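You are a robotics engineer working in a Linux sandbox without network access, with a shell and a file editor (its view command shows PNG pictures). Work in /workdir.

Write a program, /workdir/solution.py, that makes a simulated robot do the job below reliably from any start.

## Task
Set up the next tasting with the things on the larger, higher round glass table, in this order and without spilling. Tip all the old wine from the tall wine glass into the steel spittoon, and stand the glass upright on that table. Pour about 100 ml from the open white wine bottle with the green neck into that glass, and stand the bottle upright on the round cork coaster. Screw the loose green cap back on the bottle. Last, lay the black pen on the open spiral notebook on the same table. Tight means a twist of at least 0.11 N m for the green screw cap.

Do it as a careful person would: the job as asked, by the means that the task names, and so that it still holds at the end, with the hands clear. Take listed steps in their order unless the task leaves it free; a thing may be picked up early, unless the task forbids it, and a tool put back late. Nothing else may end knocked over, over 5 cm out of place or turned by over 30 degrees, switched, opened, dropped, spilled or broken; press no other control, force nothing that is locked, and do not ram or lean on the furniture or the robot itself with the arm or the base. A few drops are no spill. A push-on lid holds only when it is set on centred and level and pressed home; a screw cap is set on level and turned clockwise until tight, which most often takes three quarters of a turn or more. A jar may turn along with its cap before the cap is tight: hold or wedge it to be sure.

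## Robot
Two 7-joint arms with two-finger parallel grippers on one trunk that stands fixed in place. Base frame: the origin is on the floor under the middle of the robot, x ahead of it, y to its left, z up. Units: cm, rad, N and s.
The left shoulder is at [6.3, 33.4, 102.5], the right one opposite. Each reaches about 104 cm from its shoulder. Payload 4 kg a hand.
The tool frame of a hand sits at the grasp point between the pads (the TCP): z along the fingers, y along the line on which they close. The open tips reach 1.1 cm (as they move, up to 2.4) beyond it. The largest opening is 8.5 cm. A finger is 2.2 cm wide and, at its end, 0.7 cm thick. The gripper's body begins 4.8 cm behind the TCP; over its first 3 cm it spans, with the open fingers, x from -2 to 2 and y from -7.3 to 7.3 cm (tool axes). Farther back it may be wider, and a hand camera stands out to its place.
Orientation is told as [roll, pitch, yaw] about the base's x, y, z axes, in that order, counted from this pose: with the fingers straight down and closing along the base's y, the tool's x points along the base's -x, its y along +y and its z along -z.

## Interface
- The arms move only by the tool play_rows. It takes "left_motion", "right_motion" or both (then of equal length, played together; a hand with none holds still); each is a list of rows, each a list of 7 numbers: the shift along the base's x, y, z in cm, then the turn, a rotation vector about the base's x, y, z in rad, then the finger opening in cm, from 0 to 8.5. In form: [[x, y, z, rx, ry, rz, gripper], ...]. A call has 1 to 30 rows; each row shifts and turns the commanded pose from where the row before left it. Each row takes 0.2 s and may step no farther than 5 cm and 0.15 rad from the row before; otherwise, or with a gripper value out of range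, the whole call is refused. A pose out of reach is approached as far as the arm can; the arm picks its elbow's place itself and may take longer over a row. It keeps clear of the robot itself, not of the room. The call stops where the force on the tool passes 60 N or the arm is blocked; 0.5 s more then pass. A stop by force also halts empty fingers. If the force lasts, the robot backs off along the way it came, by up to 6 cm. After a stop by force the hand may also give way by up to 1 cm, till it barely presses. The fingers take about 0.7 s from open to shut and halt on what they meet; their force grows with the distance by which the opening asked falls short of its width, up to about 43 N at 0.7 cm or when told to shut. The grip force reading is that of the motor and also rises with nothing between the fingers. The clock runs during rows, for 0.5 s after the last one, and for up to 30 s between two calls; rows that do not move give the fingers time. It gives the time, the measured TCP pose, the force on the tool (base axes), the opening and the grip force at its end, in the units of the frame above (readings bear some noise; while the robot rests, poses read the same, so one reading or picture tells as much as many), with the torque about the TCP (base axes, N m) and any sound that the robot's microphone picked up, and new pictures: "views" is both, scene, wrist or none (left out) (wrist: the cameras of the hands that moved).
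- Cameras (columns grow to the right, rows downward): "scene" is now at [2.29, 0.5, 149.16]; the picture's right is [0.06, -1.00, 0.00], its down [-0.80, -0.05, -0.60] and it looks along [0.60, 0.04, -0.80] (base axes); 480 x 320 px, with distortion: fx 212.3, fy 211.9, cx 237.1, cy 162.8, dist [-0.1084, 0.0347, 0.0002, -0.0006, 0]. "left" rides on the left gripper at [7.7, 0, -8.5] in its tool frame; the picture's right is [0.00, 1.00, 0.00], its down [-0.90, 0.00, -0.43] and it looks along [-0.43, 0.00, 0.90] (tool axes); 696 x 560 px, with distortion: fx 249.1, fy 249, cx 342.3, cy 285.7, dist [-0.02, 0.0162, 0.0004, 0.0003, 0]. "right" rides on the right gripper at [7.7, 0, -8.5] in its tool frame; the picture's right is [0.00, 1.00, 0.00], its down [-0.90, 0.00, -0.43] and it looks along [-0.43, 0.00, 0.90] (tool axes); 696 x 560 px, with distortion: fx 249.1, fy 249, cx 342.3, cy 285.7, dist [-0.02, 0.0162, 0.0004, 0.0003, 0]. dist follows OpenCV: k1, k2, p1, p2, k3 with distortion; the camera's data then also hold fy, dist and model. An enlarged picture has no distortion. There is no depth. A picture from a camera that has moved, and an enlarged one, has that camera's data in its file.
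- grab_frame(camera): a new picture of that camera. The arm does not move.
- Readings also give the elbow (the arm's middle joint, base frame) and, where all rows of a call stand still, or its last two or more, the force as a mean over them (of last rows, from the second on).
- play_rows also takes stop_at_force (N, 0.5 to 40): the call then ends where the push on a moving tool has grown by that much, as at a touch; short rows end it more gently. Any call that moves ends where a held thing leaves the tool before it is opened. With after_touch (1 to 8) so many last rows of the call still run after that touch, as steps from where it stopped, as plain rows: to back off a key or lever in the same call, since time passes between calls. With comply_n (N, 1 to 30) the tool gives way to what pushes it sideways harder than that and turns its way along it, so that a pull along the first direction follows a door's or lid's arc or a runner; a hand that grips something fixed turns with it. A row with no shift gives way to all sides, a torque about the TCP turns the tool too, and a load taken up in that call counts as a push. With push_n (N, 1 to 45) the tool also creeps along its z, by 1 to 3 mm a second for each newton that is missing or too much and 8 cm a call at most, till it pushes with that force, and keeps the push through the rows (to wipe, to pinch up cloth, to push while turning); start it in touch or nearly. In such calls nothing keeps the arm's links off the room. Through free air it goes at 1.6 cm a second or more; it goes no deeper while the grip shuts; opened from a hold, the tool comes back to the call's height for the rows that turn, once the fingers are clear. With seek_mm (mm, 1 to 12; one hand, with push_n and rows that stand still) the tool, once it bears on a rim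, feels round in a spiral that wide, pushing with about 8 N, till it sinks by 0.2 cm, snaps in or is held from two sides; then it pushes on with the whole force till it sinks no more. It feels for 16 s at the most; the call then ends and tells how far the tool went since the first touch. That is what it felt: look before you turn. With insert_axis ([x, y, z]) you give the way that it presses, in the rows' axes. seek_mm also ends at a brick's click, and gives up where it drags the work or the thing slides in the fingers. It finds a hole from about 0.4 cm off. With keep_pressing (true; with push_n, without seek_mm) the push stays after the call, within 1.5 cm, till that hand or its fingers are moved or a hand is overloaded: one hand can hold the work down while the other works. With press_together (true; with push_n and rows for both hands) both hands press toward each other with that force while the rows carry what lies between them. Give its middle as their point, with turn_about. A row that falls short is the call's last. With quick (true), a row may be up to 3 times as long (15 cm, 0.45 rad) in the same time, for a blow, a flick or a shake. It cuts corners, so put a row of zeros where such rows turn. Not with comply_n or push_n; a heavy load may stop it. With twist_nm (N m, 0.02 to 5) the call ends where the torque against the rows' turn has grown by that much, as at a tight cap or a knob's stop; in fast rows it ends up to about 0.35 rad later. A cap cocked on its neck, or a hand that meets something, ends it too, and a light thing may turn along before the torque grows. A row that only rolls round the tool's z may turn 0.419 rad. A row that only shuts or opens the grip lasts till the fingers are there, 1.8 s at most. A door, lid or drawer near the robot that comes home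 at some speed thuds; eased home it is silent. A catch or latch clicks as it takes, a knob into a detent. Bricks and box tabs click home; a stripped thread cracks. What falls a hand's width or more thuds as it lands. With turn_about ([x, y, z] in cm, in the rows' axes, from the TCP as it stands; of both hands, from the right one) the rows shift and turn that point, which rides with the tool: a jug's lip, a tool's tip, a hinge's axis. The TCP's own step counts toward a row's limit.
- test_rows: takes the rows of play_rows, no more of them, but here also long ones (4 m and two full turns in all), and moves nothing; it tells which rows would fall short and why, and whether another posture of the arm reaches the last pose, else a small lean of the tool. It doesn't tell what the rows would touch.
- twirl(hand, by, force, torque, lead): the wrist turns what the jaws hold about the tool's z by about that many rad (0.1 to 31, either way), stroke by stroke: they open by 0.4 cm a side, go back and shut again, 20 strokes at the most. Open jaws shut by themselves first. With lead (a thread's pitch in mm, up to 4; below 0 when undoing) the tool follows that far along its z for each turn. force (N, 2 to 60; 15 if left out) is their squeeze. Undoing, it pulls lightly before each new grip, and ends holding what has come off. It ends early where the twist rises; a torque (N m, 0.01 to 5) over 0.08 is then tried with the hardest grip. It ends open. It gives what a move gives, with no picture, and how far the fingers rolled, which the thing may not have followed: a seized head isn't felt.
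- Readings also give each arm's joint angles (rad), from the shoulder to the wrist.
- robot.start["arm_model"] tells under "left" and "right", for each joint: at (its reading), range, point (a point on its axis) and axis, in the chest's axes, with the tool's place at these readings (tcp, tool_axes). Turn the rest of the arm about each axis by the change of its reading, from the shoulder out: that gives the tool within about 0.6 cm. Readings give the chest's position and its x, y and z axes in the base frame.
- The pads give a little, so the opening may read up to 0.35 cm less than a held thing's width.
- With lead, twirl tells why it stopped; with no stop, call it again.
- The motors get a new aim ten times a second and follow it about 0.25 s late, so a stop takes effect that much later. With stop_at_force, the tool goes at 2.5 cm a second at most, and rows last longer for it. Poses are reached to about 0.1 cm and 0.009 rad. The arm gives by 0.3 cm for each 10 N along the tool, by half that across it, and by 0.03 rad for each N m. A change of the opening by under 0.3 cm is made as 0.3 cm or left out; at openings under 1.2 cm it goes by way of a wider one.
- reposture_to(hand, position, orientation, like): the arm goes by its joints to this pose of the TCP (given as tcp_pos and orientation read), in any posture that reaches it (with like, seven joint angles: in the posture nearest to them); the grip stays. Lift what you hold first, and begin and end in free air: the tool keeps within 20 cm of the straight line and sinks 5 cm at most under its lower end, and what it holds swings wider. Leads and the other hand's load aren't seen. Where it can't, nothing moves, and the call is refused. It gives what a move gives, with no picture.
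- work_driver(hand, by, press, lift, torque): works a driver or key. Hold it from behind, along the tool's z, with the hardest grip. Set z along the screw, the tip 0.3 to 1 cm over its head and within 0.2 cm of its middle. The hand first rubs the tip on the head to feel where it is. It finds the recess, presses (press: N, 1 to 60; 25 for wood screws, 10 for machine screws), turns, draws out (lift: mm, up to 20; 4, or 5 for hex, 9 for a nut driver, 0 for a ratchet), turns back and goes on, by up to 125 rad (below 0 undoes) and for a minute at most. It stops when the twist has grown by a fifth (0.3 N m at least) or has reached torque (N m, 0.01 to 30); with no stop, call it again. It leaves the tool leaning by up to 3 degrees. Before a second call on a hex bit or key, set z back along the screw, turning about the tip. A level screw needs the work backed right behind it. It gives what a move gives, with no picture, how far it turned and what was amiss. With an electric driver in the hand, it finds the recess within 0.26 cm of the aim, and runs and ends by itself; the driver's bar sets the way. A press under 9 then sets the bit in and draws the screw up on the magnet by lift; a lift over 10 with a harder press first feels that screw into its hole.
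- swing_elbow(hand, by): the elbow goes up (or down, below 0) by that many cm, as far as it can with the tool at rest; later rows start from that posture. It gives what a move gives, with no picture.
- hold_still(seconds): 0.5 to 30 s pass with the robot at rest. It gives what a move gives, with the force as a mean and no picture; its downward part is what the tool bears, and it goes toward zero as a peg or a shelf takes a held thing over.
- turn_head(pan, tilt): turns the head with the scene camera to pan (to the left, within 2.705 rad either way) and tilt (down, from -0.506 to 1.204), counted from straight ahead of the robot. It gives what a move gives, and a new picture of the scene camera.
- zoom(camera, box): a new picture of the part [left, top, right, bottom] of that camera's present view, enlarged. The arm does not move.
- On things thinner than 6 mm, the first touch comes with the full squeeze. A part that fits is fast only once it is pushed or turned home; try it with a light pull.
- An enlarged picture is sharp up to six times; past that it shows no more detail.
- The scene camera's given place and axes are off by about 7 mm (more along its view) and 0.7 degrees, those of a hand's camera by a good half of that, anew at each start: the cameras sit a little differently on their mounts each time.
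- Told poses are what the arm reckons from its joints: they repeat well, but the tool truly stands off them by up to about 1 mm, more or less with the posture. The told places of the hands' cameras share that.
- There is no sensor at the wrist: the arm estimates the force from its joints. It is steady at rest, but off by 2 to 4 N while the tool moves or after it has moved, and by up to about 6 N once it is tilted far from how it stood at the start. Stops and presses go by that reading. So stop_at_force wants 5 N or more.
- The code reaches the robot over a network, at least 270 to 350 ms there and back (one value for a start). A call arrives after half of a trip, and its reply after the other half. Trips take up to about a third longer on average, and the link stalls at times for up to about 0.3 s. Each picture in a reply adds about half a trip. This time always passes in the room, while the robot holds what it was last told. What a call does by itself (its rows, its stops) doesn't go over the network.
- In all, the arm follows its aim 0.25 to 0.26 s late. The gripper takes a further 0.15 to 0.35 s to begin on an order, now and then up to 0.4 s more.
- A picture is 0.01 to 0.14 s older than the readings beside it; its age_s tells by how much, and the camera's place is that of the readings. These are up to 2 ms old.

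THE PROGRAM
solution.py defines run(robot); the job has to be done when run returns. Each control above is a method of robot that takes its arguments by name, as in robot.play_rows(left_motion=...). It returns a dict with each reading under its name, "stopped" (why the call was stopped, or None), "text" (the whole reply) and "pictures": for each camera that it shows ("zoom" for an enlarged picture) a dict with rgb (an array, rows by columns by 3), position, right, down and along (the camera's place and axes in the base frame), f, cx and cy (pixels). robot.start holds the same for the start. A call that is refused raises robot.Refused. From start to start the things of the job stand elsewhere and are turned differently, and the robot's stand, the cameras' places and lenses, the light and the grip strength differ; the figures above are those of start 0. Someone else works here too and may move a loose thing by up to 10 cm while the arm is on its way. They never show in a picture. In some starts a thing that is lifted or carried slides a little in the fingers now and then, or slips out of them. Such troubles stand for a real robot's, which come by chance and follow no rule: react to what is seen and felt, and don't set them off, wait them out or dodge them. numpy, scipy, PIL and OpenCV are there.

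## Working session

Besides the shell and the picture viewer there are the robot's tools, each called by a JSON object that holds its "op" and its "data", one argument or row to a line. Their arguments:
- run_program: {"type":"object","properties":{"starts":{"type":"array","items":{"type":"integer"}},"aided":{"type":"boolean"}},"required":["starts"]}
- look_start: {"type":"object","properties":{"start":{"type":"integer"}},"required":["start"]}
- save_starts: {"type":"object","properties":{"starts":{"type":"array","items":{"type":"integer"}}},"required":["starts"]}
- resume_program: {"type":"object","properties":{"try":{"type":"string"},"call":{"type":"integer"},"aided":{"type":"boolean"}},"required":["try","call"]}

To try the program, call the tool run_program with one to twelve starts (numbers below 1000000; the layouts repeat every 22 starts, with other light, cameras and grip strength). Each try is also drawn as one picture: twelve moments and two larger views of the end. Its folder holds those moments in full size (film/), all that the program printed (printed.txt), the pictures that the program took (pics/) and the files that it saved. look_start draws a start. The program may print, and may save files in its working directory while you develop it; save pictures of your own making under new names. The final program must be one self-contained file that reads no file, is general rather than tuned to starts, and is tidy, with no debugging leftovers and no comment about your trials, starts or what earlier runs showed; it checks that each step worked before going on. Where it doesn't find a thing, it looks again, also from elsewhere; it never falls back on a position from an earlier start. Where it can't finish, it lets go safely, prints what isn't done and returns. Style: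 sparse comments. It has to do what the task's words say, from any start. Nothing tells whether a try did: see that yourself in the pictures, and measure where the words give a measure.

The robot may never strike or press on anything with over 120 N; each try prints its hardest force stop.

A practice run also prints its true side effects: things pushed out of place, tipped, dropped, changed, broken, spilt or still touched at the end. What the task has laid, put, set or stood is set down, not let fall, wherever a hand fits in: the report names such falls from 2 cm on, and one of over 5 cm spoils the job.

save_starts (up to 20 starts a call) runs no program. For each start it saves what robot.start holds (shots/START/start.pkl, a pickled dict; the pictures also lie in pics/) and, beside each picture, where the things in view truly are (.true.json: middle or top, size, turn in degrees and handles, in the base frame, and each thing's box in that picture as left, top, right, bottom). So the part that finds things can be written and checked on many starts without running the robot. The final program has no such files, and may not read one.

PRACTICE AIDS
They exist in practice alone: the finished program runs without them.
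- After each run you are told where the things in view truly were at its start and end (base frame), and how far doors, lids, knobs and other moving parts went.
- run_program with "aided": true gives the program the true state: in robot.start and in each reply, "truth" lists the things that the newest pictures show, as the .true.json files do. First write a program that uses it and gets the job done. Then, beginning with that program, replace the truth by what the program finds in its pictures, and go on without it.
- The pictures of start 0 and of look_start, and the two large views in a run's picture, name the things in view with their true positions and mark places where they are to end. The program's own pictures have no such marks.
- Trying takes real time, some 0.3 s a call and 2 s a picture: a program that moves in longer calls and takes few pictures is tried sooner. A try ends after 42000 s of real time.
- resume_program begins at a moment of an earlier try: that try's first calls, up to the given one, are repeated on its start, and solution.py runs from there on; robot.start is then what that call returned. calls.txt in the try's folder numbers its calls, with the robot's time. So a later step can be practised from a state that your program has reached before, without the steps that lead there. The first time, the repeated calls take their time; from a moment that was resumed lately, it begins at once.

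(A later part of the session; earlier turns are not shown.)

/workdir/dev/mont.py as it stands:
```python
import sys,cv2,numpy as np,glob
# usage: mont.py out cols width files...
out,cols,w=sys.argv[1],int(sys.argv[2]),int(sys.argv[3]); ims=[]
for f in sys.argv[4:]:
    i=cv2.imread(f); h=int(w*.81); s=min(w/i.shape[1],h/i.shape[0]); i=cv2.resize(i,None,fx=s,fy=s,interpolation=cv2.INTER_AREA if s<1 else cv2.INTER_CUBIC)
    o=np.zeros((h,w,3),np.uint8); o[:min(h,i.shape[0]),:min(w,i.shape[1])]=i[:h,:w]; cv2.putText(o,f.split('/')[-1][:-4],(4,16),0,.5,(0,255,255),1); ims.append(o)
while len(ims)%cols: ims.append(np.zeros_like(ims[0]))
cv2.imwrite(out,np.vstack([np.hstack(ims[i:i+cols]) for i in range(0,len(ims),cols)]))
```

{"op": "run_program", "data": {
  "starts": [23,25,29,41,24,36,34,22],
  "aided": true
}}

```text
start 23: the program ran to its end; ended at 351 s after 234 calls; force stops 0; side effects: none; picture: runs/019_start23/film.png
truly, at the start (base frame, cm): wine glass middle [51.7, -17.1, 77.4], turned -87.0 degrees; steel spittoon middle [60.1, -8.9, 77.0], turned -90.0 degrees; high glass table top [60.0, 0.0, 66.0], turned -90.0 degrees; white wine bottle middle [41.0, 13.0, 81.7], turned 97.0 degrees; coaster middle [55.5, 1.8, 66.3], turned 159.0 degrees; open spiral notebook middle [79.4, 8.5, 66.7], turned -126.0 degrees
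truly, at the end (base frame, cm): wine glass middle [51.6, -17.4, 77.4], turned -89.0 degrees; steel spittoon middle [61.9, -8.9, 76.4], turned -78.0 degrees; white wine bottle middle [55.3, 1.4, 82.3], turned 63.0 degrees; coaster middle [55.6, 1.7, 66.3], turned 157.0 degrees; black ballpoint pen middle [77.6, 6.5, 67.5], turned -132.0 degrees; open spiral notebook middle [79.4, 8.5, 66.7], turned -126.0 degrees; green screw cap middle [55.3, 1.4, 97.4], turned -95.0 degrees
truly, parts that move: open spiral notebook cover turns from 180 (shut) to 0 (open) degrees: -3 at the start, -3 to -3 on the way, -3 at the end; black leather lounge chair turns from 0 (shut) to 360 (open) degrees: -0 at the start, -0 to -0 on the way, -0 at the end
trouble lay_pen 181.2 the right arm did not get there: stopped in row 4 (right hand): the held thing left the tool; the commanded pose is now the measured one
trouble lay_pen 184.9 the spittoon slipped out of the fingers
trouble lay_pen 202.7 the pen has been moved
trouble lay_pen 207.6 the pen has been moved
trouble return_spittoon 314.7 the right arm did not get there: stopped in row 5 (right hand): the held thing left the tool; the commanded pose is now the measured one
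trouble return_spittoon 318.4 the spittoon slipped out of the fingers
The tasting is set up, with about 0 ml in the glass.

start 25: the program ran to its end; ended at 241 s after 158 calls; force stops 0; side effects: none; picture: runs/019_start25/film.png
truly, at the start (base frame, cm): wine glass middle [48.5, -6.9, 77.4], turned 74.0 degrees; steel spittoon middle [64.9, -4.4, 77.1], turned -89.0 degrees; high glass table top [65.0, 5.0, 66.0], turned -90.0 degrees; white wine bottle middle [57.0, 12.4, 81.7], turned 5.0 degrees; coaster middle [46.0, 5.0, 66.3], turned -90.0 degrees; black ballpoint pen middle [62.4, -0.8, 66.6], turned 91.0 degrees; open spiral notebook middle [78.5, 18.0, 66.6], turned 172.0 degrees
truly, at the end (base frame, cm): wine glass middle [48.5, -6.9, 77.4], turned 74.0 degrees; steel spittoon middle [65.1, -4.2, 76.4], turned -82.0 degrees; high glass table top [65.0, 5.0, 66.0], turned -90.0 degrees; white wine bottle middle [46.0, 4.5, 82.3], turned -46.0 degrees; coaster middle [46.1, 4.9, 66.3], turned -92.0 degrees; black ballpoint pen middle [77.5, 16.2, 67.4], turned -158.0 degrees; open spiral notebook middle [78.5, 18.0, 66.6], turned 172.0 degrees; green screw cap middle [46.0, 4.5, 97.4], turned -67.0 degrees
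truly, parts that move: open spiral notebook cover turns from 180 (shut) to 0 (open) degrees: -0 at the start, -0 to -0 on the way, -0 at the end; black leather lounge chair turns from 0 (shut) to 360 (open) degrees: -0 at the start, -0 to -0 on the way, -0 at the end
The tasting is set up, with about 0 ml in the glass.

start 29: the program ran to its end; ended at 272 s after 157 calls; force stops 0; side effects: none; picture: runs/019_start29/film.png
truly, at the start (base frame, cm): wine glass middle [43.0, -7.9, 77.4], turned 141.0 degrees; steel spittoon middle [60.3, -1.7, 77.1], turned -89.0 degrees; high glass table top [60.0, 5.0, 66.0], turned -90.0 degrees; white wine bottle middle [45.9, 17.3, 81.7], turned -122.0 degrees; coaster middle [41.0, 5.0, 66.3], turned -90.0 degrees; black ballpoint pen middle [58.5, -9.2, 66.6], turned -12.0 degrees; open spiral notebook middle [75.7, 9.5, 66.6], turned 116.0 degrees
truly, at the end (base frame, cm): wine glass middle [43.0, -7.9, 77.4], turned 141.0 degrees; steel spittoon middle [60.3, -1.2, 76.4], turned -94.0 degrees; high glass table top [60.0, 5.0, 66.0], turned -90.0 degrees; white wine bottle middle [41.0, 4.7, 82.3], turned -175.0 degrees; coaster middle [40.9, 4.9, 66.3], turned -92.0 degrees; black ballpoint pen middle [78.3, 8.8, 67.5], turned -54.0 degrees; open spiral notebook middle [75.7, 9.5, 66.6], turned 116.0 degrees; green screw cap middle [41.0, 4.7, 97.4], turned -68.0 degrees
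truly, parts that move: open spiral notebook cover turns from 180 (shut) to 0 (open) degrees: 0 at the start, 0 to 0 on the way, 0 at the end; black leather lounge chair turns from 0 (shut) to 360 (open) degrees: -0 at the start, -0 to -0 on the way, -0 at the end
The tasting is set up, with about 0 ml in the glass.

start 41: the program ran to its end; ended at 278 s after 182 calls; force stops 0; side effects: none; picture: runs/019_start41/film.png
truly, at the start (base frame, cm): wine glass middle [47.0, -22.0, 77.4], turned -90.0 degrees; steel spittoon middle [55.1, -14.8, 76.8], turned -92.0 degrees; high glass table top [55.0, -5.0, 66.0], turned -90.0 degrees; white wine bottle middle [37.8, 9.7, 81.7], turned -105.0 degrees; coaster middle [53.2, -7.1, 66.4], turned 82.0 degrees; black ballpoint pen middle [67.1, -16.2, 66.6], turned -136.0 degrees; open spiral notebook middle [69.8, 9.8, 66.6], turned 115.0 degrees
truly, at the end (base frame, cm): wine glass middle [47.0, -22.0, 77.4], turned -90.0 degrees; steel spittoon middle [60.7, -20.0, 76.4], turned -92.0 degrees; high glass table top [55.0, -5.0, 66.0], turned -90.0 degrees; white wine bottle middle [53.2, -6.9, 82.3], turned -148.0 degrees; coaster middle [53.4, -7.1, 66.3], turned 80.0 degrees; black ballpoint pen middle [66.8, 11.8, 67.5], turned -36.0 degrees; open spiral notebook middle [69.8, 9.8, 66.6], turned 115.0 degrees; green screw cap middle [53.2, -6.9, 97.4], turned -93.0 degrees; mineral water bottle middle [49.1, 47.2, 71.6], turned -92.0 degrees
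truly, parts that move: open spiral notebook cover turns from 180 (shut) to 0 (open) degrees: 0 at the start, 0 to 0 on the way, 0 at the end
The tasting is set up, with about 0 ml in the glass.

start 24: the program ran to its end; ended at 260 s after 168 calls; force stops 0; side effects: none; picture: runs/019_start24/film.png
truly, at the start (base frame, cm): wine glass middle [57.0, -12.0, 77.4], turned -90.0 degrees; steel spittoon middle [65.0, -4.0, 76.4], turned -90.0 degrees; high glass table top [65.0, 5.0, 66.0], turned -90.0 degrees; white wine bottle middle [54.9, 18.0, 81.7], turned -104.0 degrees; coaster middle [53.2, 1.9, 66.3], turned -176.0 degrees; black ballpoint pen middle [69.0, 2.1, 66.6], turned 85.0 degrees; open spiral notebook middle [82.5, 14.9, 66.6], turned 110.0 degrees
truly, at the end (base frame, cm): wine glass middle [57.0, -12.0, 77.4], turned -90.0 degrees; steel spittoon middle [66.0, -3.1, 76.4], turned -87.0 degrees; white wine bottle middle [53.7, 2.4, 82.3], turned -146.0 degrees; coaster middle [53.3, 2.1, 66.3], turned -178.0 degrees; black ballpoint pen middle [81.4, 17.5, 67.5], turned 118.0 degrees; open spiral notebook middle [82.5, 14.9, 66.6], turned 110.0 degrees; green screw cap middle [53.7, 2.4, 97.4], turned -84.0 degrees
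truly, parts that move: open spiral notebook cover turns from 180 (shut) to 0 (open) degrees: 0 at the start, 0 to 0 on the way, 0 at the end; black leather lounge chair turns from 0 (shut) to 360 (open) degrees: -0 at the start, -0 to -0 on the way, -0 at the end
The tasting is set up, with about 0 ml in the glass.

start 36: the program ran to its end; ended at 206 s after 114 calls; force stops 0; side effects: none; picture: runs/019_start36/film.png
truly, at the start (base frame, cm): wine glass middle [52.0, -17.3, 77.4], turned 0.0 degrees; steel spittoon middle [65.0, -9.0, 76.8], turned -90.0 degrees; high glass table top [65.0, 0.0, 66.0], turned -90.0 degrees; white wine bottle middle [54.9, 13.2, 81.7], turned -100.0 degrees; coaster middle [51.1, -4.4, 66.3], turned 165.0 degrees; black ballpoint pen middle [71.0, -16.1, 66.6], turned -51.0 degrees; open spiral notebook middle [82.4, 3.6, 66.6], turned 20.0 degrees
truly, at the end (base frame, cm): wine glass middle [52.0, -17.3, 77.4], turned 0.0 degrees; steel spittoon middle [65.0, -9.0, 76.8], turned -90.0 degrees; high glass table top [65.0, 0.0, 66.0], turned -90.0 degrees; white wine bottle middle [51.3, -4.3, 82.3], turned -165.0 degrees; coaster middle [51.2, -4.4, 66.3], turned 163.0 degrees; black ballpoint pen middle [81.7, 8.3, 67.5], turned -110.0 degrees; open spiral notebook middle [82.4, 3.6, 66.6], turned 20.0 degrees; green screw cap middle [51.3, -4.3, 97.4], turned 171.0 degrees
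truly, parts that move: open spiral notebook cover turns from 180 (shut) to 0 (open) degrees: -0 at the start, -0 to -0 on the way, -0 at the end; black leather lounge chair turns from 0 (shut) to 360 (open) degrees: -0 at the start, -0 to -0 on the way, -0 at the end
The tasting is set up, with about 0 ml in the glass.

start 34: the program ran to its end; ended at 229 s after 136 calls; force stops 0; side effects: none; picture: runs/019_start34/film.png
truly, at the start (base frame, cm): wine glass middle [46.4, -20.9, 77.4], turned 42.0 degrees; steel spittoon middle [60.0, -14.0, 76.4], turned -90.0 degrees; high glass table top [60.0, -5.0, 66.0], turned -90.0 degrees; white wine bottle middle [53.5, -1.2, 81.7], turned 14.0 degrees; coaster middle [41.8, 0.4, 66.3], turned -81.0 degrees; black ballpoint pen middle [68.3, -19.3, 66.6], turned -44.0 degrees; open spiral notebook middle [76.2, 6.2, 66.6], turned 157.0 degrees
truly, at the end (base frame, cm): wine glass middle [46.4, -20.9, 77.4], turned 42.0 degrees; steel spittoon middle [58.2, -12.4, 76.4], turned -89.0 degrees; high glass table top [60.0, -5.0, 66.0], turned -90.0 degrees; white wine bottle middle [42.2, 0.3, 82.3], turned -39.0 degrees; coaster middle [42.0, 0.4, 66.3], turned -83.0 degrees; black ballpoint pen middle [75.8, 6.7, 67.5], turned -13.0 degrees; open spiral notebook middle [76.2, 6.2, 66.6], turned 157.0 degrees; green screw cap middle [42.2, 0.3, 97.4], turned -83.0 degrees; mineral water bottle middle [54.1, 47.2, 71.6], turned -92.0 degrees
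truly, parts that move: open spiral notebook cover turns from 180 (shut) to 0 (open) degrees: -0 at the start, -0 to -0 on the way, -0 at the end; black leather lounge chair turns from 0 (shut) to 360 (open) degrees: -0 at the start, -0 to -0 on the way, -0 at the end
The tasting is set up, with about 0 ml in the glass.

start 22: the program ran to its end; ended at 215 s after 113 calls; force stops 0; side effects: none; picture: runs/019_start22/film.png
truly, at the start (base frame, cm): wine glass middle [57.0, -22.0, 77.4], turned -90.0 degrees; steel spittoon middle [65.0, -14.0, 76.4], turned -90.0 degrees; high glass table top [65.0, -5.0, 66.0], turned -90.0 degrees; white wine bottle middle [52.7, 7.4, 81.7], turned 166.0 degrees; coaster middle [54.8, -5.5, 66.3], turned -167.0 degrees; open spiral notebook middle [82.9, 3.2, 66.6], turned -63.0 degrees
truly, at the end (base frame, cm): wine glass middle [57.0, -22.0, 77.4], turned -90.0 degrees; steel spittoon middle [65.0, -14.0, 76.4], turned -90.0 degrees; high glass table top [65.0, -5.0, 66.0], turned -90.0 degrees; white wine bottle middle [54.9, -5.5, 82.3], turned 111.0 degrees; coaster middle [54.9, -5.5, 66.3], turned -169.0 degrees; black ballpoint pen middle [80.6, 2.9, 67.4], turned 129.0 degrees; open spiral notebook middle [82.9, 3.2, 66.6], turned -63.0 degrees; green screw cap middle [54.9, -5.5, 97.4], turned -70.0 degrees; mineral water bottle middle [59.1, 47.2, 71.6], turned -92.0 degrees
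truly, parts that move: open spiral notebook cover turns from 180 (shut) to 0 (open) degrees: 0 at the start, 0 to 0 on the way, 0 at the end; black leather lounge chair turns from 0 (shut) to 360 (open) degrees: -0 at the start, -0 to -0 on the way, -0 at the end
The tasting is set up, with about 0 ml in the glass.
```

```bash
cd /workdir && cat dev/lg.sh && grep -n "trouble\|done\|begin\|watch\|inspect" runs/019_start23/log.txt | cut -c1-260 | tail -70
```

```text
#!/bin/bash
# lg.sh RUN [from] [to] : compact log
grep -v "^[0-9]* zoom\|^[0-9]* grab\|test_rows" /workdir/runs/$1/log.txt | sed 's/cpu \([0-9.]*\) wall [0-9.]*/c\1/; s/ m \[[^]]*\]//; s/ q \[[^]]*\] {/ {/; s/play_rows //; s/ {}//; s/STOP stopped in//' | cut -c1-${W:-170} | sed -n "${2:-1},${3:-999}p"
22:# begin left the bottle 0
26:# watch {} lost set() err {'glass': [-0.13, 0.03], 'spittoon': [-0.19, -0.01], 'bottle': [-0.17, -0.04], 'coaster': [-0.18, -0.0], 'pen': [-0.79, -0.24], 'cap': [10.12, -35.76]}
29:# inspect bottle moved [0.06, -0.02, 0.0] support [0.76, 92.0] err [-0.11, -0.06]
36:# watch {} lost set() err {'glass': [-0.13, 0.03], 'spittoon': [-0.19, -0.01], 'coaster': [-0.18, -0.0], 'pen': [-0.79, -0.24], 'cap': [10.12, -35.76]}
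39:# begin left a place for the bottle 24
43:# watch {'notebook': [-0.3, -0.6]} lost set() err {'glass': [-0.13, 0.03], 'spittoon': [-0.19, -0.01], 'coaster': [-0.18, -0.0], 'pen': [-0.79, -0.24], 'cap': [-0.28, 0.04]}
51:# inspect bottle moved [-0.15, 0.03, 0.0] support [0.78, 121.0] err [-0.14, -0.03]
52:# done stand_bottle 75.1
61:# watch {'notebook': [0.3, 0.6]} lost set() err {'glass': [-0.13, 0.03], 'spittoon': [-0.19, -0.01], 'bottle': [-0.14, -0.03], 'coaster': [-0.31, -0.11], 'pen': [-0.79, -0.24], 'cap': [10.12, -35.76]}
64:# begin left the cap 23
68:# watch {} lost set() err {'glass': [-0.13, 0.03], 'spittoon': [-0.19, -0.01], 'bottle': [-0.14, -0.03], 'coaster': [-0.31, -0.11], 'pen': [-0.79, -0.24], 'cap': [10.12, -35.76]}
71:# inspect cap moved [-0.02, -0.14, 0.0] support [0.96, 56.0] err [10.1, -35.9]
77:# begin left the neck of the bottle 178
82:# inspect bottle moved [-0.15, -0.08, 0.0] support [0.94, 54.0] err [-0.29, -0.11]
86:# done set_cap_on 124.9
103:# done screw_cap 156.6
108:# watch {} lost set() err {'glass': [-0.13, 0.03], 'spittoon': [-0.19, -0.01], 'bottle': [-0.19, 0.29], 'coaster': [-0.41, -0.01], 'pen': [-0.89, -0.24]}
112:# watch {} lost set() err {'glass': [-0.13, 0.03], 'spittoon': [-0.19, -0.01], 'bottle': [-0.19, 0.29], 'coaster': [-0.41, -0.01], 'pen': [-0.89, -0.24]}
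115:# begin right the spittoon 10
119:# watch {} lost set() err {'glass': [-0.13, 0.03], 'spittoon': [-0.19, -0.01], 'bottle': [-0.19, 0.29], 'coaster': [-0.41, -0.01], 'pen': [-0.89, -0.24]}
122:# inspect spittoon moved [0.1, -0.01, 0.2] support [0.7, 163.0] err [-0.19, 0.03]
128:# trouble lay_pen 181.2 the right arm did not get there: stopped in row 4 (right hand): the held thing left the tool; the commanded pose is now the measured one
131:# trouble lay_pen 184.9 the spittoon slipped out of the fingers
135:# watch {'spittoon': [-2.2, -2.6]} lost set() err {'glass': [-0.13, 0.03], 'spittoon': [-0.12, 0.03], 'bottle': [-0.19, 0.29], 'coaster': [-0.41, -0.01], 'pen': [-2.39, 0.06]}
139:# watch {} lost set() err {'glass': [-0.13, 0.03], 'spittoon': [-0.12, 0.03], 'bottle': [-0.19, 0.29], 'coaster': [-0.41, -0.01], 'pen': [-2.39, 0.06]}
142:# begin right the spittoon 10
146:# watch {} lost set() err {'glass': [-0.13, 0.03], 'spittoon': [-0.12, 0.03], 'bottle': [-0.19, 0.29], 'coaster': [-0.41, -0.01], 'pen': [-2.39, 0.06]}
149:# inspect spittoon moved [0.16, -0.15, 0.27] support [0.76, 153.0] err [-0.1, 0.02]
155:# begin right a place for the spittoon 10
159:# watch {'pen': [-1.3, 14.7]} lost set() err {'glass': [-0.03, 0.33], 'bottle': [-0.19, 0.29], 'coaster': [-0.41, -0.01], 'pen': [-8.78, 4.77]}
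160:# trouble lay_pen 202.7 the pen has been moved
163:# begin right a place for the spittoon 5
167:# watch {'pen': [8.4, -6.5]} lost set() err {'glass': [-0.03, 0.33], 'bottle': [-0.19, 0.29], 'coaster': [-0.41, -0.01], 'pen': [-0.05, -0.11]}
168:# trouble lay_pen 207.6 the pen has been moved
171:# begin right a place for the spittoon 11
175:# watch {} lost set() err {'glass': [-0.03, 0.33], 'bottle': [-0.19, 0.29], 'coaster': [-0.41, -0.01], 'pen': [-0.05, -0.11]}
182:# inspect spittoon moved [0.19, -0.28, 0.34] support [0.74, 160.0] err [-0.12, 0.05]
186:# watch {} lost set() err {'glass': [-0.03, 0.33], 'spittoon': [-0.12, 0.05], 'bottle': [-0.19, 0.29], 'coaster': [-0.41, -0.01], 'pen': [-0.05, -0.11]}
190:# watch {} lost set() err {'glass': [-0.03, 0.33], 'spittoon': [-0.12, 0.05], 'bottle': [-0.19, 0.29], 'coaster': [-0.41, -0.01], 'pen': [-0.05, -0.11]}
193:# begin right the spittoon 8
197:# watch {} lost set() err {'glass': [-0.03, 0.33], 'spittoon': [-0.12, 0.05], 'bottle': [-0.19, 0.29], 'coaster': [-0.41, -0.01], 'pen': [-0.05, -0.11]}
200:# inspect spittoon moved [0.01, -0.15, 0.01] support [0.76, 157.0] err [-0.13, -0.02]
206:# begin right a place for the spittoon 11
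210:# watch {} lost set() err {'glass': [-0.03, 0.33], 'bottle': [-0.19, 0.29], 'coaster': [-0.41, -0.01], 'pen': [-0.05, -0.11]}
217:# inspect spittoon moved [0.47, 0.03, 0.31] support [0.75, 157.0] err [-0.16, -0.08]
221:# watch {} lost set() err {'glass': [-0.03, 0.33], 'spittoon': [-0.16, -0.08], 'bottle': [-0.19, 0.29], 'coaster': [-0.41, -0.01], 'pen': [-0.05, -0.11]}
225:# begin left the pen 74
229:# watch {'spittoon': [-0.5, 0.2]} lost set() err {'glass': [-0.03, 0.33], 'spittoon': [-0.29, 0.04], 'bottle': [-0.19, 0.29], 'coaster': [-0.41, -0.01], 'pen': [-0.05, -0.11]}
232:# inspect pen moved [-0.17, 0.06, 0.0] support [0.68, 50.0] err [-0.22, -0.04]
238:# begin left the notebook 6
242:# watch {} lost set() err {'glass': [-0.03, 0.33], 'spittoon': [-0.19, 0.14], 'bottle': [-0.19, 0.29], 'coaster': [-0.41, -0.01]}
245:# inspect notebook moved [-0.36, -0.07, 0.0] support [0.71, 59.0] err None
250:# inspect pen moved [0.14, 0.15, 0.0] support [1.0, 28.0] err [-0.23, -0.25]
252:# done lay_pen 296.2
256:# watch {} lost set() err {'glass': [-0.03, 0.33], 'spittoon': [-0.19, 0.14], 'bottle': [-0.19, 0.29], 'coaster': [-0.41, -0.01], 'pen': [-0.23, -0.25]}
259:# begin right the spittoon 4
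263:# watch {'spittoon': [0.5, -0.0]} lost set() err {'glass': [-0.03, 0.33], 'spittoon': [-0.04, 0.09], 'bottle': [-0.19, 0.29], 'coaster': [-0.41, -0.01], 'pen': [-0.23, -0.25]}
266:# inspect spittoon moved [-0.03, -0.21, 0.01] support [0.76, 156.0] err [-0.07, -0.02]
272:# trouble return_spittoon 314.7 the right arm did not get there: stopped in row 5 (right hand): the held thing left the tool; the commanded pose is now the measured one
275:# trouble return_spittoon 318.4 the spittoon slipped out of the fingers
279:# watch {'spittoon': [5.0, -3.5]} lost set() err {'glass': [-0.03, 0.33], 'spittoon': [-0.05, 0.04], 'bottle': [-0.19, 0.29], 'coaster': [-0.41, -0.01], 'pen': [-0.23, -0.25]}
282:# begin right the spittoon 4
286:# watch {} lost set() err {'glass': [-0.03, 0.33], 'spittoon': [-0.05, 0.04], 'bottle': [-0.19, 0.29], 'coaster': [-0.41, -0.01], 'pen': [-0.23, -0.25]}
289:# inspect spittoon moved [-0.29, -0.11, 0.03] support [0.78, 155.0] err [-0.21, -0.01]
295:# begin right a place for the spittoon 8
299:# watch {} lost set() err {'glass': [-0.03, 0.33], 'bottle': [-0.19, 0.29], 'coaster': [-0.41, -0.01], 'pen': [-0.23, -0.25]}
305:# inspect spittoon moved [-0.54, 0.12, -0.13] support [0.74, 167.0] err [-0.16, -0.01]
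306:# done return_spittoon 343.6
311:# watch {} lost set() err {'glass': [-0.03, 0.33], 'spittoon': [-0.16, -0.01], 'bottle': [-0.19, 0.29], 'coaster': [-0.41, -0.01], 'pen': [-0.23, -0.25]}
312:# done look_over 349.2
```

```bash
cd /workdir && grep -n "trouble\|done\|begin\|watch\|inspect" runs/019_start41/log.txt | cut -c1-260 | tail -70
```

```text
11:# done survey 19.0
15:# watch {} lost set() err {'glass': [0.13, -0.2], 'spittoon': [0.17, -0.18], 'bottle': [0.11, -0.16], 'coaster': [0.24, -0.26], 'pen': [-0.34, 0.35]}
18:# begin right the spittoon 13
22:# watch {} lost set() err {'glass': [0.13, -0.2], 'spittoon': [0.17, -0.18], 'bottle': [0.11, -0.16], 'coaster': [0.24, -0.26], 'pen': [-0.34, 0.35], 'cap': [0.11, -0.16]}
25:# inspect spittoon moved [0.06, -0.07, 0.28] support [0.78, 162.0] err [0.06, -0.19]
31:# begin right a place for the spittoon 19
35:# watch {} lost set() err {'glass': [0.13, -0.2], 'bottle': [0.11, -0.16], 'coaster': [0.24, -0.26], 'pen': [-0.34, 0.35], 'cap': [0.11, -0.16]}
42:# inspect spittoon moved [0.47, -0.27, 0.28] support [0.74, 160.0] err [0.11, -0.19]
43:# done clear_coaster 49.1
47:# watch {} lost set() err {'glass': [0.13, -0.2], 'spittoon': [0.11, -0.19], 'bottle': [0.11, -0.16], 'coaster': [0.24, -0.26], 'pen': [-0.34, 0.35], 'cap': [0.11, -0.16]}
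53:# begin left the bottle 1
57:# watch {} lost set() err {'glass': [0.13, -0.2], 'spittoon': [0.11, -0.19], 'bottle': [0.11, -0.16], 'coaster': [0.24, -0.26], 'pen': [-0.34, 0.35], 'cap': [10.51, -35.96]}
60:# inspect bottle moved [-0.05, -0.03, 0.0] support [0.66, 91.0] err [0.06, -0.18]
67:# watch {} lost set() err {'glass': [0.13, -0.2], 'spittoon': [0.11, -0.19], 'coaster': [0.24, -0.26], 'pen': [-0.34, 0.35], 'cap': [10.51, -35.96]}
70:# begin left a place for the bottle 28
74:# watch {} lost set() err {'glass': [0.13, -0.2], 'spittoon': [0.11, -0.19], 'coaster': [0.24, -0.26], 'pen': [-0.34, 0.35], 'cap': [0.11, -0.16]}
81:# inspect bottle moved [-0.01, -0.07, 0.0] support [0.73, 92.0] err [0.15, -0.18]
82:# done stand_bottle 99.8
91:# watch {'spittoon': [4.0, -4.9]} lost set() err {'glass': [0.13, -0.2], 'spittoon': [0.21, -0.16], 'bottle': [0.15, -0.18], 'coaster': [0.07, -0.18], 'pen': [-0.34, 0.35], 'cap': [0.11, -0.16]}
94:# begin left the cap 21
98:# watch {} lost set() err {'glass': [0.13, -0.2], 'spittoon': [0.21, -0.16], 'bottle': [0.15, -0.18], 'coaster': [0.07, -0.18], 'pen': [-0.34, 0.35], 'cap': [10.51, -35.96]}
101:# inspect cap moved [-0.04, 0.01, 0.0] support [0.96, 56.0] err [10.47, -35.95]
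107:# begin left the neck of the bottle 173
112:# inspect bottle moved [-0.02, 0.05, 0.0] support [0.54, 54.0] err [0.12, -0.13]
117:# done set_cap_on 150.4
134:# done screw_cap 181.3
139:# watch {} lost set() err {'glass': [0.13, -0.2], 'spittoon': [0.21, -0.16], 'bottle': [-0.08, -0.03], 'coaster': [-0.13, -0.18], 'pen': [-0.34, 0.35]}
143:# watch {} lost set() err {'glass': [0.13, -0.2], 'spittoon': [0.21, -0.16], 'bottle': [-0.08, -0.03], 'coaster': [-0.13, -0.18], 'pen': [-0.34, 0.35]}
146:# begin right the spittoon 7
150:# watch {} lost set() err {'glass': [0.13, -0.2], 'spittoon': [0.21, -0.16], 'bottle': [-0.08, -0.03], 'coaster': [-0.13, -0.18], 'pen': [-0.34, 0.35]}
153:# inspect spittoon moved [0.23, -0.06, 0.42] support [0.74, 160.0] err [0.16, -0.14]
159:# begin right a place for the spittoon 9
163:# watch {} lost set() err {'glass': [0.13, -0.2], 'bottle': [-0.08, -0.03], 'coaster': [-0.13, -0.18], 'pen': [-0.34, 0.35]}
170:# inspect spittoon moved [-0.63, -0.05, 0.14] support [0.71, 140.0] err [-0.4, -0.11]
174:# watch {'spittoon': [0.8, 0.0]} lost set() err {'glass': [0.13, -0.2], 'spittoon': [0.05, -0.12], 'bottle': [-0.08, -0.03], 'coaster': [-0.13, -0.18], 'pen': [-0.34, 0.35]}
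177:# begin right the pen 112
181:# watch {} lost set() err {'glass': [0.13, -0.2], 'spittoon': [0.05, -0.12], 'bottle': [-0.08, -0.03], 'coaster': [-0.13, -0.18], 'pen': [-0.34, 0.35]}
184:# inspect pen moved [-0.03, -0.03, 0.0] support [0.8, 54.0] err [-0.37, 0.32]
190:# begin right the notebook 9
194:# watch {} lost set() err {'glass': [0.13, -0.2], 'spittoon': [0.05, -0.12], 'bottle': [-0.08, -0.03], 'coaster': [-0.13, -0.18]}
197:# inspect notebook moved [-0.03, 0.09, 0.0] support [0.97, 73.0] err None
202:# inspect pen moved [0.35, -0.25, 0.0] support [0.93, 28.0] err [-0.13, -0.57]
203:# done lay_pen 244.3
207:# watch {} lost set() err {'glass': [0.13, -0.2], 'spittoon': [0.05, -0.12], 'bottle': [-0.08, -0.03], 'coaster': [-0.13, -0.18], 'pen': [-0.13, -0.57]}
210:# begin right the spittoon 1
214:# watch {} lost set() err {'glass': [0.13, -0.2], 'spittoon': [0.05, -0.12], 'bottle': [-0.08, -0.03], 'coaster': [-0.13, -0.18], 'pen': [-0.13, -0.57]}
217:# inspect spittoon moved [-0.76, -0.03, -0.18] support [0.7, 139.0] err [-0.36, -0.11]
223:# begin right a place for the spittoon 2
227:# watch {} lost set() err {'glass': [0.13, -0.2], 'bottle': [-0.08, -0.03], 'coaster': [-0.13, -0.18], 'pen': [-0.13, -0.57]}
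233:# inspect spittoon moved [0.8, -0.2, 0.35] support [0.76, 160.0] err [0.13, -0.26]
234:# done return_spittoon 271.5
239:# watch {} lost set() err {'glass': [0.13, -0.2], 'spittoon': [0.13, -0.26], 'bottle': [-0.08, -0.03], 'coaster': [-0.13, -0.18], 'pen': [-0.13, -0.57]}
240:# done look_over 276.5
```

View /workdir/runs/019_start23/film.png

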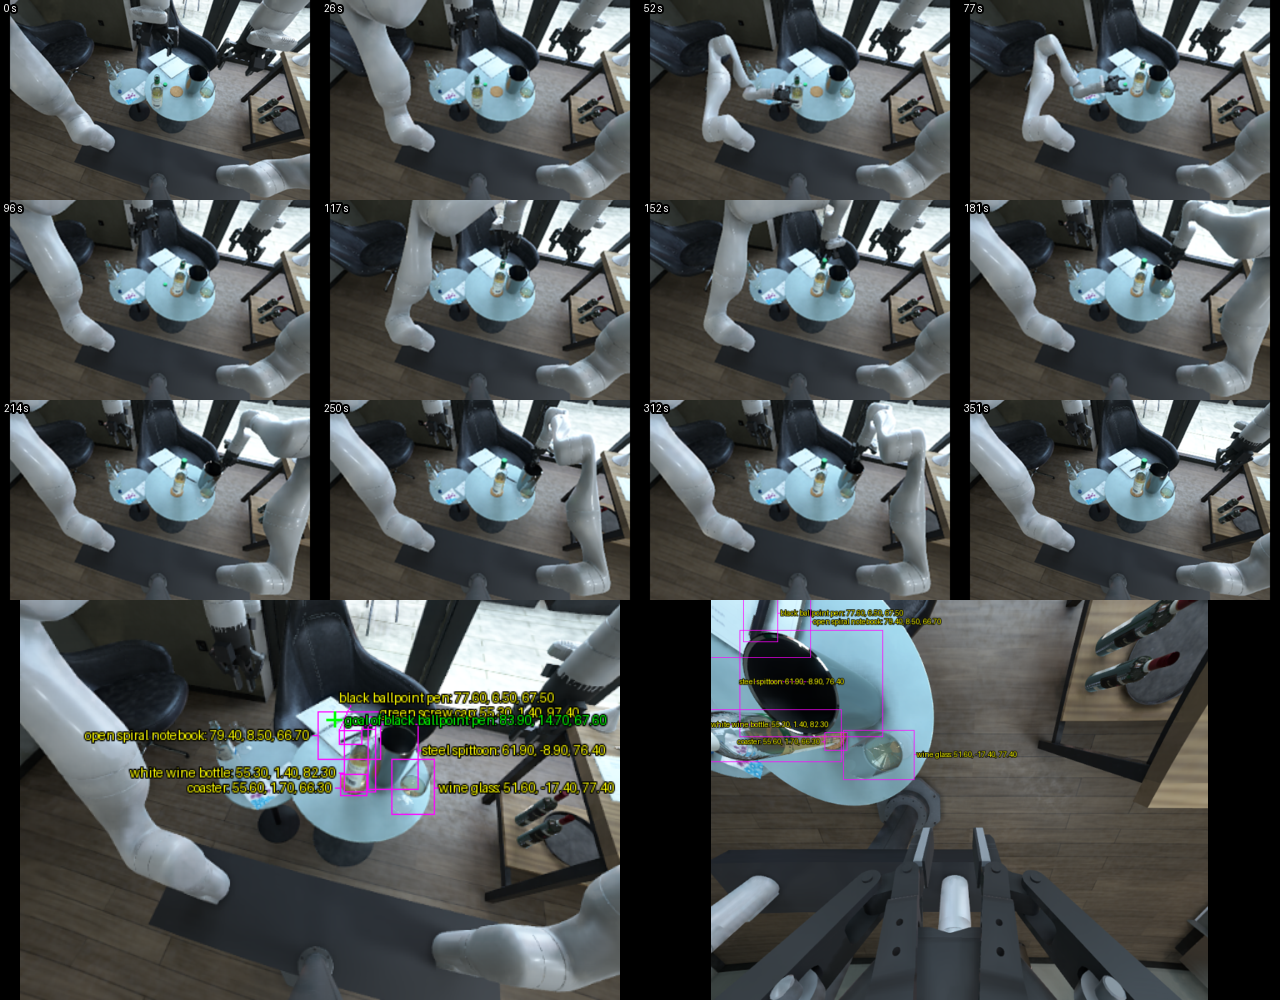

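```bash
cd /workdir; echo ------; sed -n 119,135p runs/019_start23/log.txt | cut -c1-330; echo; sed -n 149,156p runs/019_start23/log.txt | cut -c1-330; echo; sed -n 266,279p runs/019_start23/log.txt | cut -c1-330
```

```text
------
# watch {} lost set() err {'glass': [-0.13, 0.03], 'spittoon': [-0.19, -0.01], 'bottle': [-0.19, 0.29], 'coaster': [-0.41, -0.01], 'pen': [-0.89, -0.24]}
92 zoom cpu 0.1 wall 1.9 t 169.5  {'camera': 'right', 'box': [130, 165, 387, 372]}
93 zoom cpu 0.0 wall 1.2 t 169.5  {'camera': 'scene', 'box': [257, 100, 340, 155]}
# inspect spittoon moved [0.1, -0.01, 0.2] support [0.7, 163.0] err [-0.19, 0.03]
94 play_rows cpu 0.0 wall 3.5 t 175.2 right rows 10 p [60.1,-14.51,86.85] o [0.06,0.14,-2.88] f [0.7,2.1,-0.3] m [-0.15,-0.1,-0.13] g 3.0 q [0.52,0.7,0.26,1.47,-0.12,0.86,0.0] {}
95 play_rows cpu 0.0 wall 2.8 t 176.9 right rows 1 p [60.13,-14.48,86.85] o [0.06,0.14,-2.88] f [1.6,1.7,-0.2] m [0.12,-0.09,-0.23] g 0.56 q [0.52,0.7,0.25,1.47,-0.12,0.86,0.0] {}
96 play_rows cpu 0.0 wall 4.2 t 178.8 right rows 5 p [60.12,-14.55,89.33] o [0.07,0.14,-2.88] f [-0.2,1.2,-7.3] m [-0.52,-0.14,-0.15] g 0.56 q [0.54,0.67,0.29,1.44,-0.12,0.93,0.0] {}
97 test_rows cpu 0.4 wall 1.4 t 178.8  {}
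98 play_rows cpu 0.0 wall 2.9 t 181.2 right rows 17 p [63.56,-14.88,93.56] o [0.04,0.1,-2.92] f [-0.4,2.9,-0.7] m [-0.35,-0.36,-0.19] g 0.0 q [0.48,0.72,0.28,1.19,-0.14,1.15,0.0] {} STOP stopped in row 4 (right hand): the held thing left the tool; the commanded pose is now the measured one
# trouble lay_pen 181.2 the right arm did not get there: stopped in row 4 (right hand): the held thing left the tool; the commanded pose is now the measured one
99 play_rows cpu 0.0 wall 2.1 t 182.8 right rows 1 p [63.56,-14.87,93.54] o [0.05,0.1,-2.92] f [-0.4,2.9,-0.7] m [-0.34,-0.35,-0.18] g 3.0 q [0.48,0.72,0.28,1.2,-0.14,1.15,0.0] {}
100 play_rows cpu 0.0 wall 2.3 t 184.9 right rows 6 p [62.5,-14.69,102.58] o [0.05,0.11,-2.92] f [0.7,1.6,-1.5] m [-0.05,-0.12,-0.25] g 3.0 q [0.48,0.64,0.28,1.04,-0.12,1.38,-0.02] {}
# trouble lay_pen 184.9 the spittoon slipped out of the fingers
101 zoom cpu 0.0 wall 1.3 t 184.9  {'camera': 'scene', 'box': [181, 65, 378, 196]}
102 zoom cpu 0.0 wall 1.6 t 184.9  {'camera': 'left', 'box': [254, 0, 696, 356]}
103 zoom cpu 0.0 wall 1.7 t 184.9  {'camera': 'right', 'box': [0, 0, 575, 463]}
# watch {'spittoon': [-2.2, -2.6]} lost set() err {'glass': [-0.13, 0.03], 'spittoon': [-0.12, 0.03], 'bottle': [-0.19, 0.29], 'coaster': [-0.41, -0.01], 'pen': [-2.39, 0.06]}

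# inspect spittoon moved [0.16, -0.15, 0.27] support [0.76, 153.0] err [-0.1, 0.02]
114 play_rows cpu 0.0 wall 3.3 t 196.4 right rows 9 p [61.15,-17.26,86.95] o [0.08,0.13,-2.88] f [0.3,1.5,-0.3] m [0.03,-0.23,-0.07] g 3.0 q [0.47,0.71,0.25,1.45,-0.1,0.88,0.03] {}
115 play_rows cpu 0.0 wall 2.7 t 197.9 right rows 1 p [61.14,-17.23,86.96] o [0.08,0.13,-2.88] f [0.6,2.9,-0.6] m [0.06,-0.32,-0.12] g 0.72 q [0.47,0.71,0.25,1.45,-0.11,0.88,0.03] {}
116 play_rows cpu 0.0 wall 17.5 t 199.9 right rows 5 p [61.07,-17.32,89.41] o [0.09,0.12,-2.88] f [-0.3,2.0,-7.9] m [-0.46,-0.37,-0.13] g 0.72 q [0.48,0.68,0.26,1.42,-0.09,0.95,0.02] {}
117 test_rows cpu 0.4 wall 2.7 t 199.9  {}
118 play_rows cpu 0.0 wall 5.2 t 202.7 right rows 6 p [68.99,-8.43,89.08] o [-0.01,0.0,-2.88] f [-1.5,-0.1,3.7] m [-0.47,-0.25,-0.16] g 0.72 q [0.44,1.04,0.25,0.66,-0.22,1.46,-0.02] {}
# begin right a place for the spittoon 10
119 zoom cpu 0.0 wall 2.4 t 202.7  {'camera': 'scene', 'box': [181, 65, 378, 196]}

# inspect spittoon moved [-0.03, -0.21, 0.01] support [0.76, 156.0] err [-0.07, -0.02]
201 play_rows cpu 0.0 wall 2.8 t 308.7 right rows 9 p [70.83,-17.93,86.11] o [-0.02,-0.0,1.58] f [1.2,3.4,-1.3] m [-0.37,-0.16,-0.08] g 3.0 q [0.39,1.03,0.48,0.83,-0.42,1.34,-1.6] {}
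202 play_rows cpu 0.0 wall 2.1 t 310.1 right rows 1 p [70.77,-17.94,86.22] o [-0.0,-0.0,1.58] f [1.2,3.3,0.2] m [-0.24,0.22,-0.14] g 0.52 q [0.39,1.03,0.48,0.81,-0.42,1.36,-1.6] {}
203 play_rows cpu 0.0 wall 3.7 t 312.2 right rows 5 p [70.78,-18.01,88.66] o [-0.02,-0.0,1.58] f [1.0,1.5,-6.8] m [0.13,-0.59,-0.2] g 0.48 q [0.39,1.01,0.48,0.79,-0.41,1.4,-1.61] {}
204 test_rows cpu 0.3 wall 1.0 t 312.2  {}
205 play_rows cpu 0.0 wall 2.7 t 314.7 right rows 11 p [70.78,-13.95,89.49] o [-0.01,-0.0,1.58] f [1.7,2.1,-1.0] m [-0.14,0.0,-0.23] g 0.0 q [0.42,1.04,0.48,0.68,-0.41,1.47,-1.69] {} STOP stopped in row 5 (right hand): the held thing left the tool; the commanded pose is now the measured one
# trouble return_spittoon 314.7 the right arm did not get there: stopped in row 5 (right hand): the held thing left the tool; the commanded pose is now the measured one
206 play_rows cpu 0.0 wall 1.7 t 316.3 right rows 1 p [70.79,-13.94,89.51] o [-0.01,-0.0,1.58] f [1.6,2.3,-1.2] m [-0.16,0.0,-0.24] g 3.0 q [0.42,1.04,0.48,0.68,-0.41,1.47,-1.69] {}
207 play_rows cpu 0.0 wall 2.0 t 318.4 right rows 6 p [70.72,-14.03,98.41] o [-0.01,-0.0,1.58] f [0.8,1.8,-1.2] m [-0.16,-0.15,-0.2] g 3.0 q [0.36,1.03,0.47,0.38,-0.41,1.75,-1.76] {}
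# trouble return_spittoon 318.4 the spittoon slipped out of the fingers
208 zoom cpu 0.0 wall 0.8 t 318.4  {'camera': 'scene', 'box': [181, 65, 378, 196]}
209 zoom cpu 0.0 wall 1.2 t 318.4  {'camera': 'left', 'box': [253, 0, 696, 357]}
210 grab_frame cpu 0.0 wall 1.3 t 318.4  {'camera': 'right'}
# watch {'spittoon': [5.0, -3.5]} lost set() err {'glass': [-0.03, 0.33], 'spittoon': [-0.05, 0.04], 'bottle': [-0.19, 0.29], 'coaster': [-0.41, -0.01], 'pen': [-0.23, -0.25]}
```

```bash
cd /workdir && cat runs/019_start23/printed.txt | tail -20; ls runs/019_start23; ls runs/019_start23/film
```

```text
trouble lay_pen 181.2 the right arm did not get there: stopped in row 4 (right hand): the held thing left the tool; the commanded pose is now the measured one
trouble lay_pen 184.9 the spittoon slipped out of the fingers
trouble lay_pen 202.7 the pen has been moved
trouble lay_pen 207.6 the pen has been moved
trouble return_spittoon 314.7 the right arm did not get there: stopped in row 5 (right hand): the held thing left the tool; the commanded pose is now the measured one
trouble return_spittoon 318.4 the spittoon slipped out of the fingers
The tasting is set up, with about 0 ml in the glass.
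calls.txt
dump_001_bottle.pkl
dump_002_bottle.pkl
dump_003_bottle.pkl
film
film.png
log.txt
pics
printed.txt
solution.py
00_0s.png
01_26s.png
02_52s.png
03_77s.png
04_96s.png
05_117s.png
06_152s.png
07_181s.png
08_214s.png
09_250s.png
10_312s.png
11_351s.png
```

```bash
cd /workdir && ls runs/019_start23/pics | grep -v json | sed -n '1,200p' | tr '\n' ' '; grep -h "g 0\.[0-9]* q" runs/019_*/log.txt runs/017_*/log.txt | grep "right rows 1 " | sed 's/.* g \([0-9.]*\) q.*/\1/' | sort | uniq -c
```

```text
000_left.png 000_right.png 000_scene.png 001_zoom.png 002_zoom.png 003_zoom.png 010_zoom.png 011_zoom.png 012_zoom.png 013_zoom.png 015_zoom.png 016_zoom.png 024_zoom.png 025_left.png 026_zoom.png 027_zoom.png 029_zoom.png 034_zoom.png 035_zoom.png 036_zoom.png 040_zoom.png 041_left.png 042_zoom.png 043_zoom.png 048_zoom.png 049_zoom.png 050_zoom.png 059_zoom.png 060_zoom.png 061_zoom.png 065_zoom.png 066_left.png 068_zoom.png 069_zoom.png 070_zoom.png 078_zoom.png 079_zoom.png 085_zoom.png 086_zoom.png 092_zoom.png 093_zoom.png 096_zoom.png 097_zoom.png 102_zoom.png 103_zoom.png 104_zoom.png 105_zoom.png 106_zoom.png 107_zoom.png 110_zoom.png 111_zoom.png 112_right.png 114_zoom.png 115_zoom.png 124_zoom.png 125_zoom.png 126_zoom.png 127_zoom.png 128_zoom.png 129_zoom.png 133_zoom.png 134_zoom.png 135_right.png 136_zoom.png 137_zoom.png 144_zoom.png 145_zoom.png 146_right.png 149_zoom.png 150_zoom.png 151_right.png 155_zoom.png 156_zoom.png 157_right.png 162_zoom.png 163_zoom.png 164_zoom.png 165_zoom.png 166_right.png 167_zoom.png 169_zoom.png 170_right.png 173_zoom.png 174_zoom.png 175_zoom.png 176_zoom.png 177_zoom.png 184_zoom.png 185_zoom.png 186_right.png 192_zoom.png 193_zoom.png 194_zoom.png 195_zoom.png 196_zoom.png 201_zoom.png 202_left.png 203_zoom.png 204_zoom.png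 205_zoom.png 211_zoom.png 213_left.png 214_zoom.png 215_left.png 216_zoom.png 220_zoom.png 222_zoom.png 224_zoom.png 225_zoom.png 228_zoom.png 229_zoom.png 230_zoom.png 231_zoom.png 232_zoom.png 241_zoom.png 242_zoom.png 243_right.png 246_zoom.png 247_zoom.png 248_right.png 249_zoom.png 250_zoom.png 257_zoom.png 258_zoom.png 259_right.png 263_zoom.png 264_zoom.png 267_zoom.png 268_zoom.png 269_zoom.png       1 0.5
      3 0.52
      1 0.56
      2 0.59
      4 0.63
      4 0.67
      2 0.68
      5 0.7
      4 0.71
      3 0.72
      3 0.73
```

```bash
cd /workdir && python3 dev/mont.py dev/v/a.png 3 520 runs/019_start23/pics/{124_zoom,125_zoom,126_zoom,127_zoom,128_zoom,129_zoom}.png; for r in runs/019_* runs/017_* runs/018_*; do grep -A6 "inspect spittoon" $r/log.txt | grep "right rows 1 " | grep -v "g 3.0\|g 2.9" | sed "s|.* o \(\[[^]]*\]\).* g \([0-9.]*\) q.*|$r \1 \2|"; done
```

```text
runs/019_start23 [0.06,0.14,-2.88] 0.56
runs/019_start23 [0.08,0.13,-2.88] 0.72
runs/019_start23 [0.0,0.0,1.58] 0.52
runs/019_start23 [0.02,-0.01,1.58] 0.52
runs/019_start23 [-0.0,-0.0,1.58] 0.52
runs/019_start23 [0.0,-0.0,1.31] 0.68
runs/019_start24 [-0.0,0.02,3.14] 0.73
runs/019_start24 [0.0,0.02,3.14] 0.73
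runs/019_start25 [-0.16,-0.0,3.14] 0.72
runs/019_start25 [-0.0,0.03,-2.7] 0.68
runs/019_start29 [-0.12,-0.12,-1.03] 0.5
runs/019_start29 [-0.0,0.0,-2.88] 0.72
runs/019_start34 [0.0,-0.01,1.57] 0.7
runs/019_start34 [0.01,-0.01,1.57] 0.7
runs/019_start41 [0.01,-0.08,1.57] 0.71
runs/019_start41 [0.01,-0.0,1.57] 0.71
runs/019_start41 [-0.01,0.01,1.57] 0.71
runs/019_start41 [0.01,0.0,1.57] 0.71
runs/017_start45 [-0.13,0.02,1.58] 0.7
runs/017_start47 [-0.15,-0.03,2.88] 0.63
runs/017_start47 [-0.0,0.01,2.61] 0.59
runs/017_start51 [-0.09,-0.14,-1.56] 0.73
runs/017_start51 [-0.01,0.01,-2.62] 0.59
runs/017_start63 [0.01,-0.08,1.57] 0.7
runs/017_start63 [0.01,-0.0,1.57] 0.7
runs/017_start63 [-0.02,0.0,1.57] 0.67
runs/017_start63 [-0.01,0.01,1.57] 0.67
runs/017_start63 [-0.01,-0.0,1.57] 0.67
runs/017_start63 [-0.01,0.01,1.56] 0.67
runs/017_start63 [-0.0,-0.0,1.56] 0.63
runs/017_start63 [-0.01,0.01,1.57] 0.63
runs/017_start63 [-0.02,-0.0,1.57] 0.63
runs/018_start85 [0.0,-0.07,1.57] 0.7
runs/018_start85 [0.01,-0.0,1.57] 0.7
```

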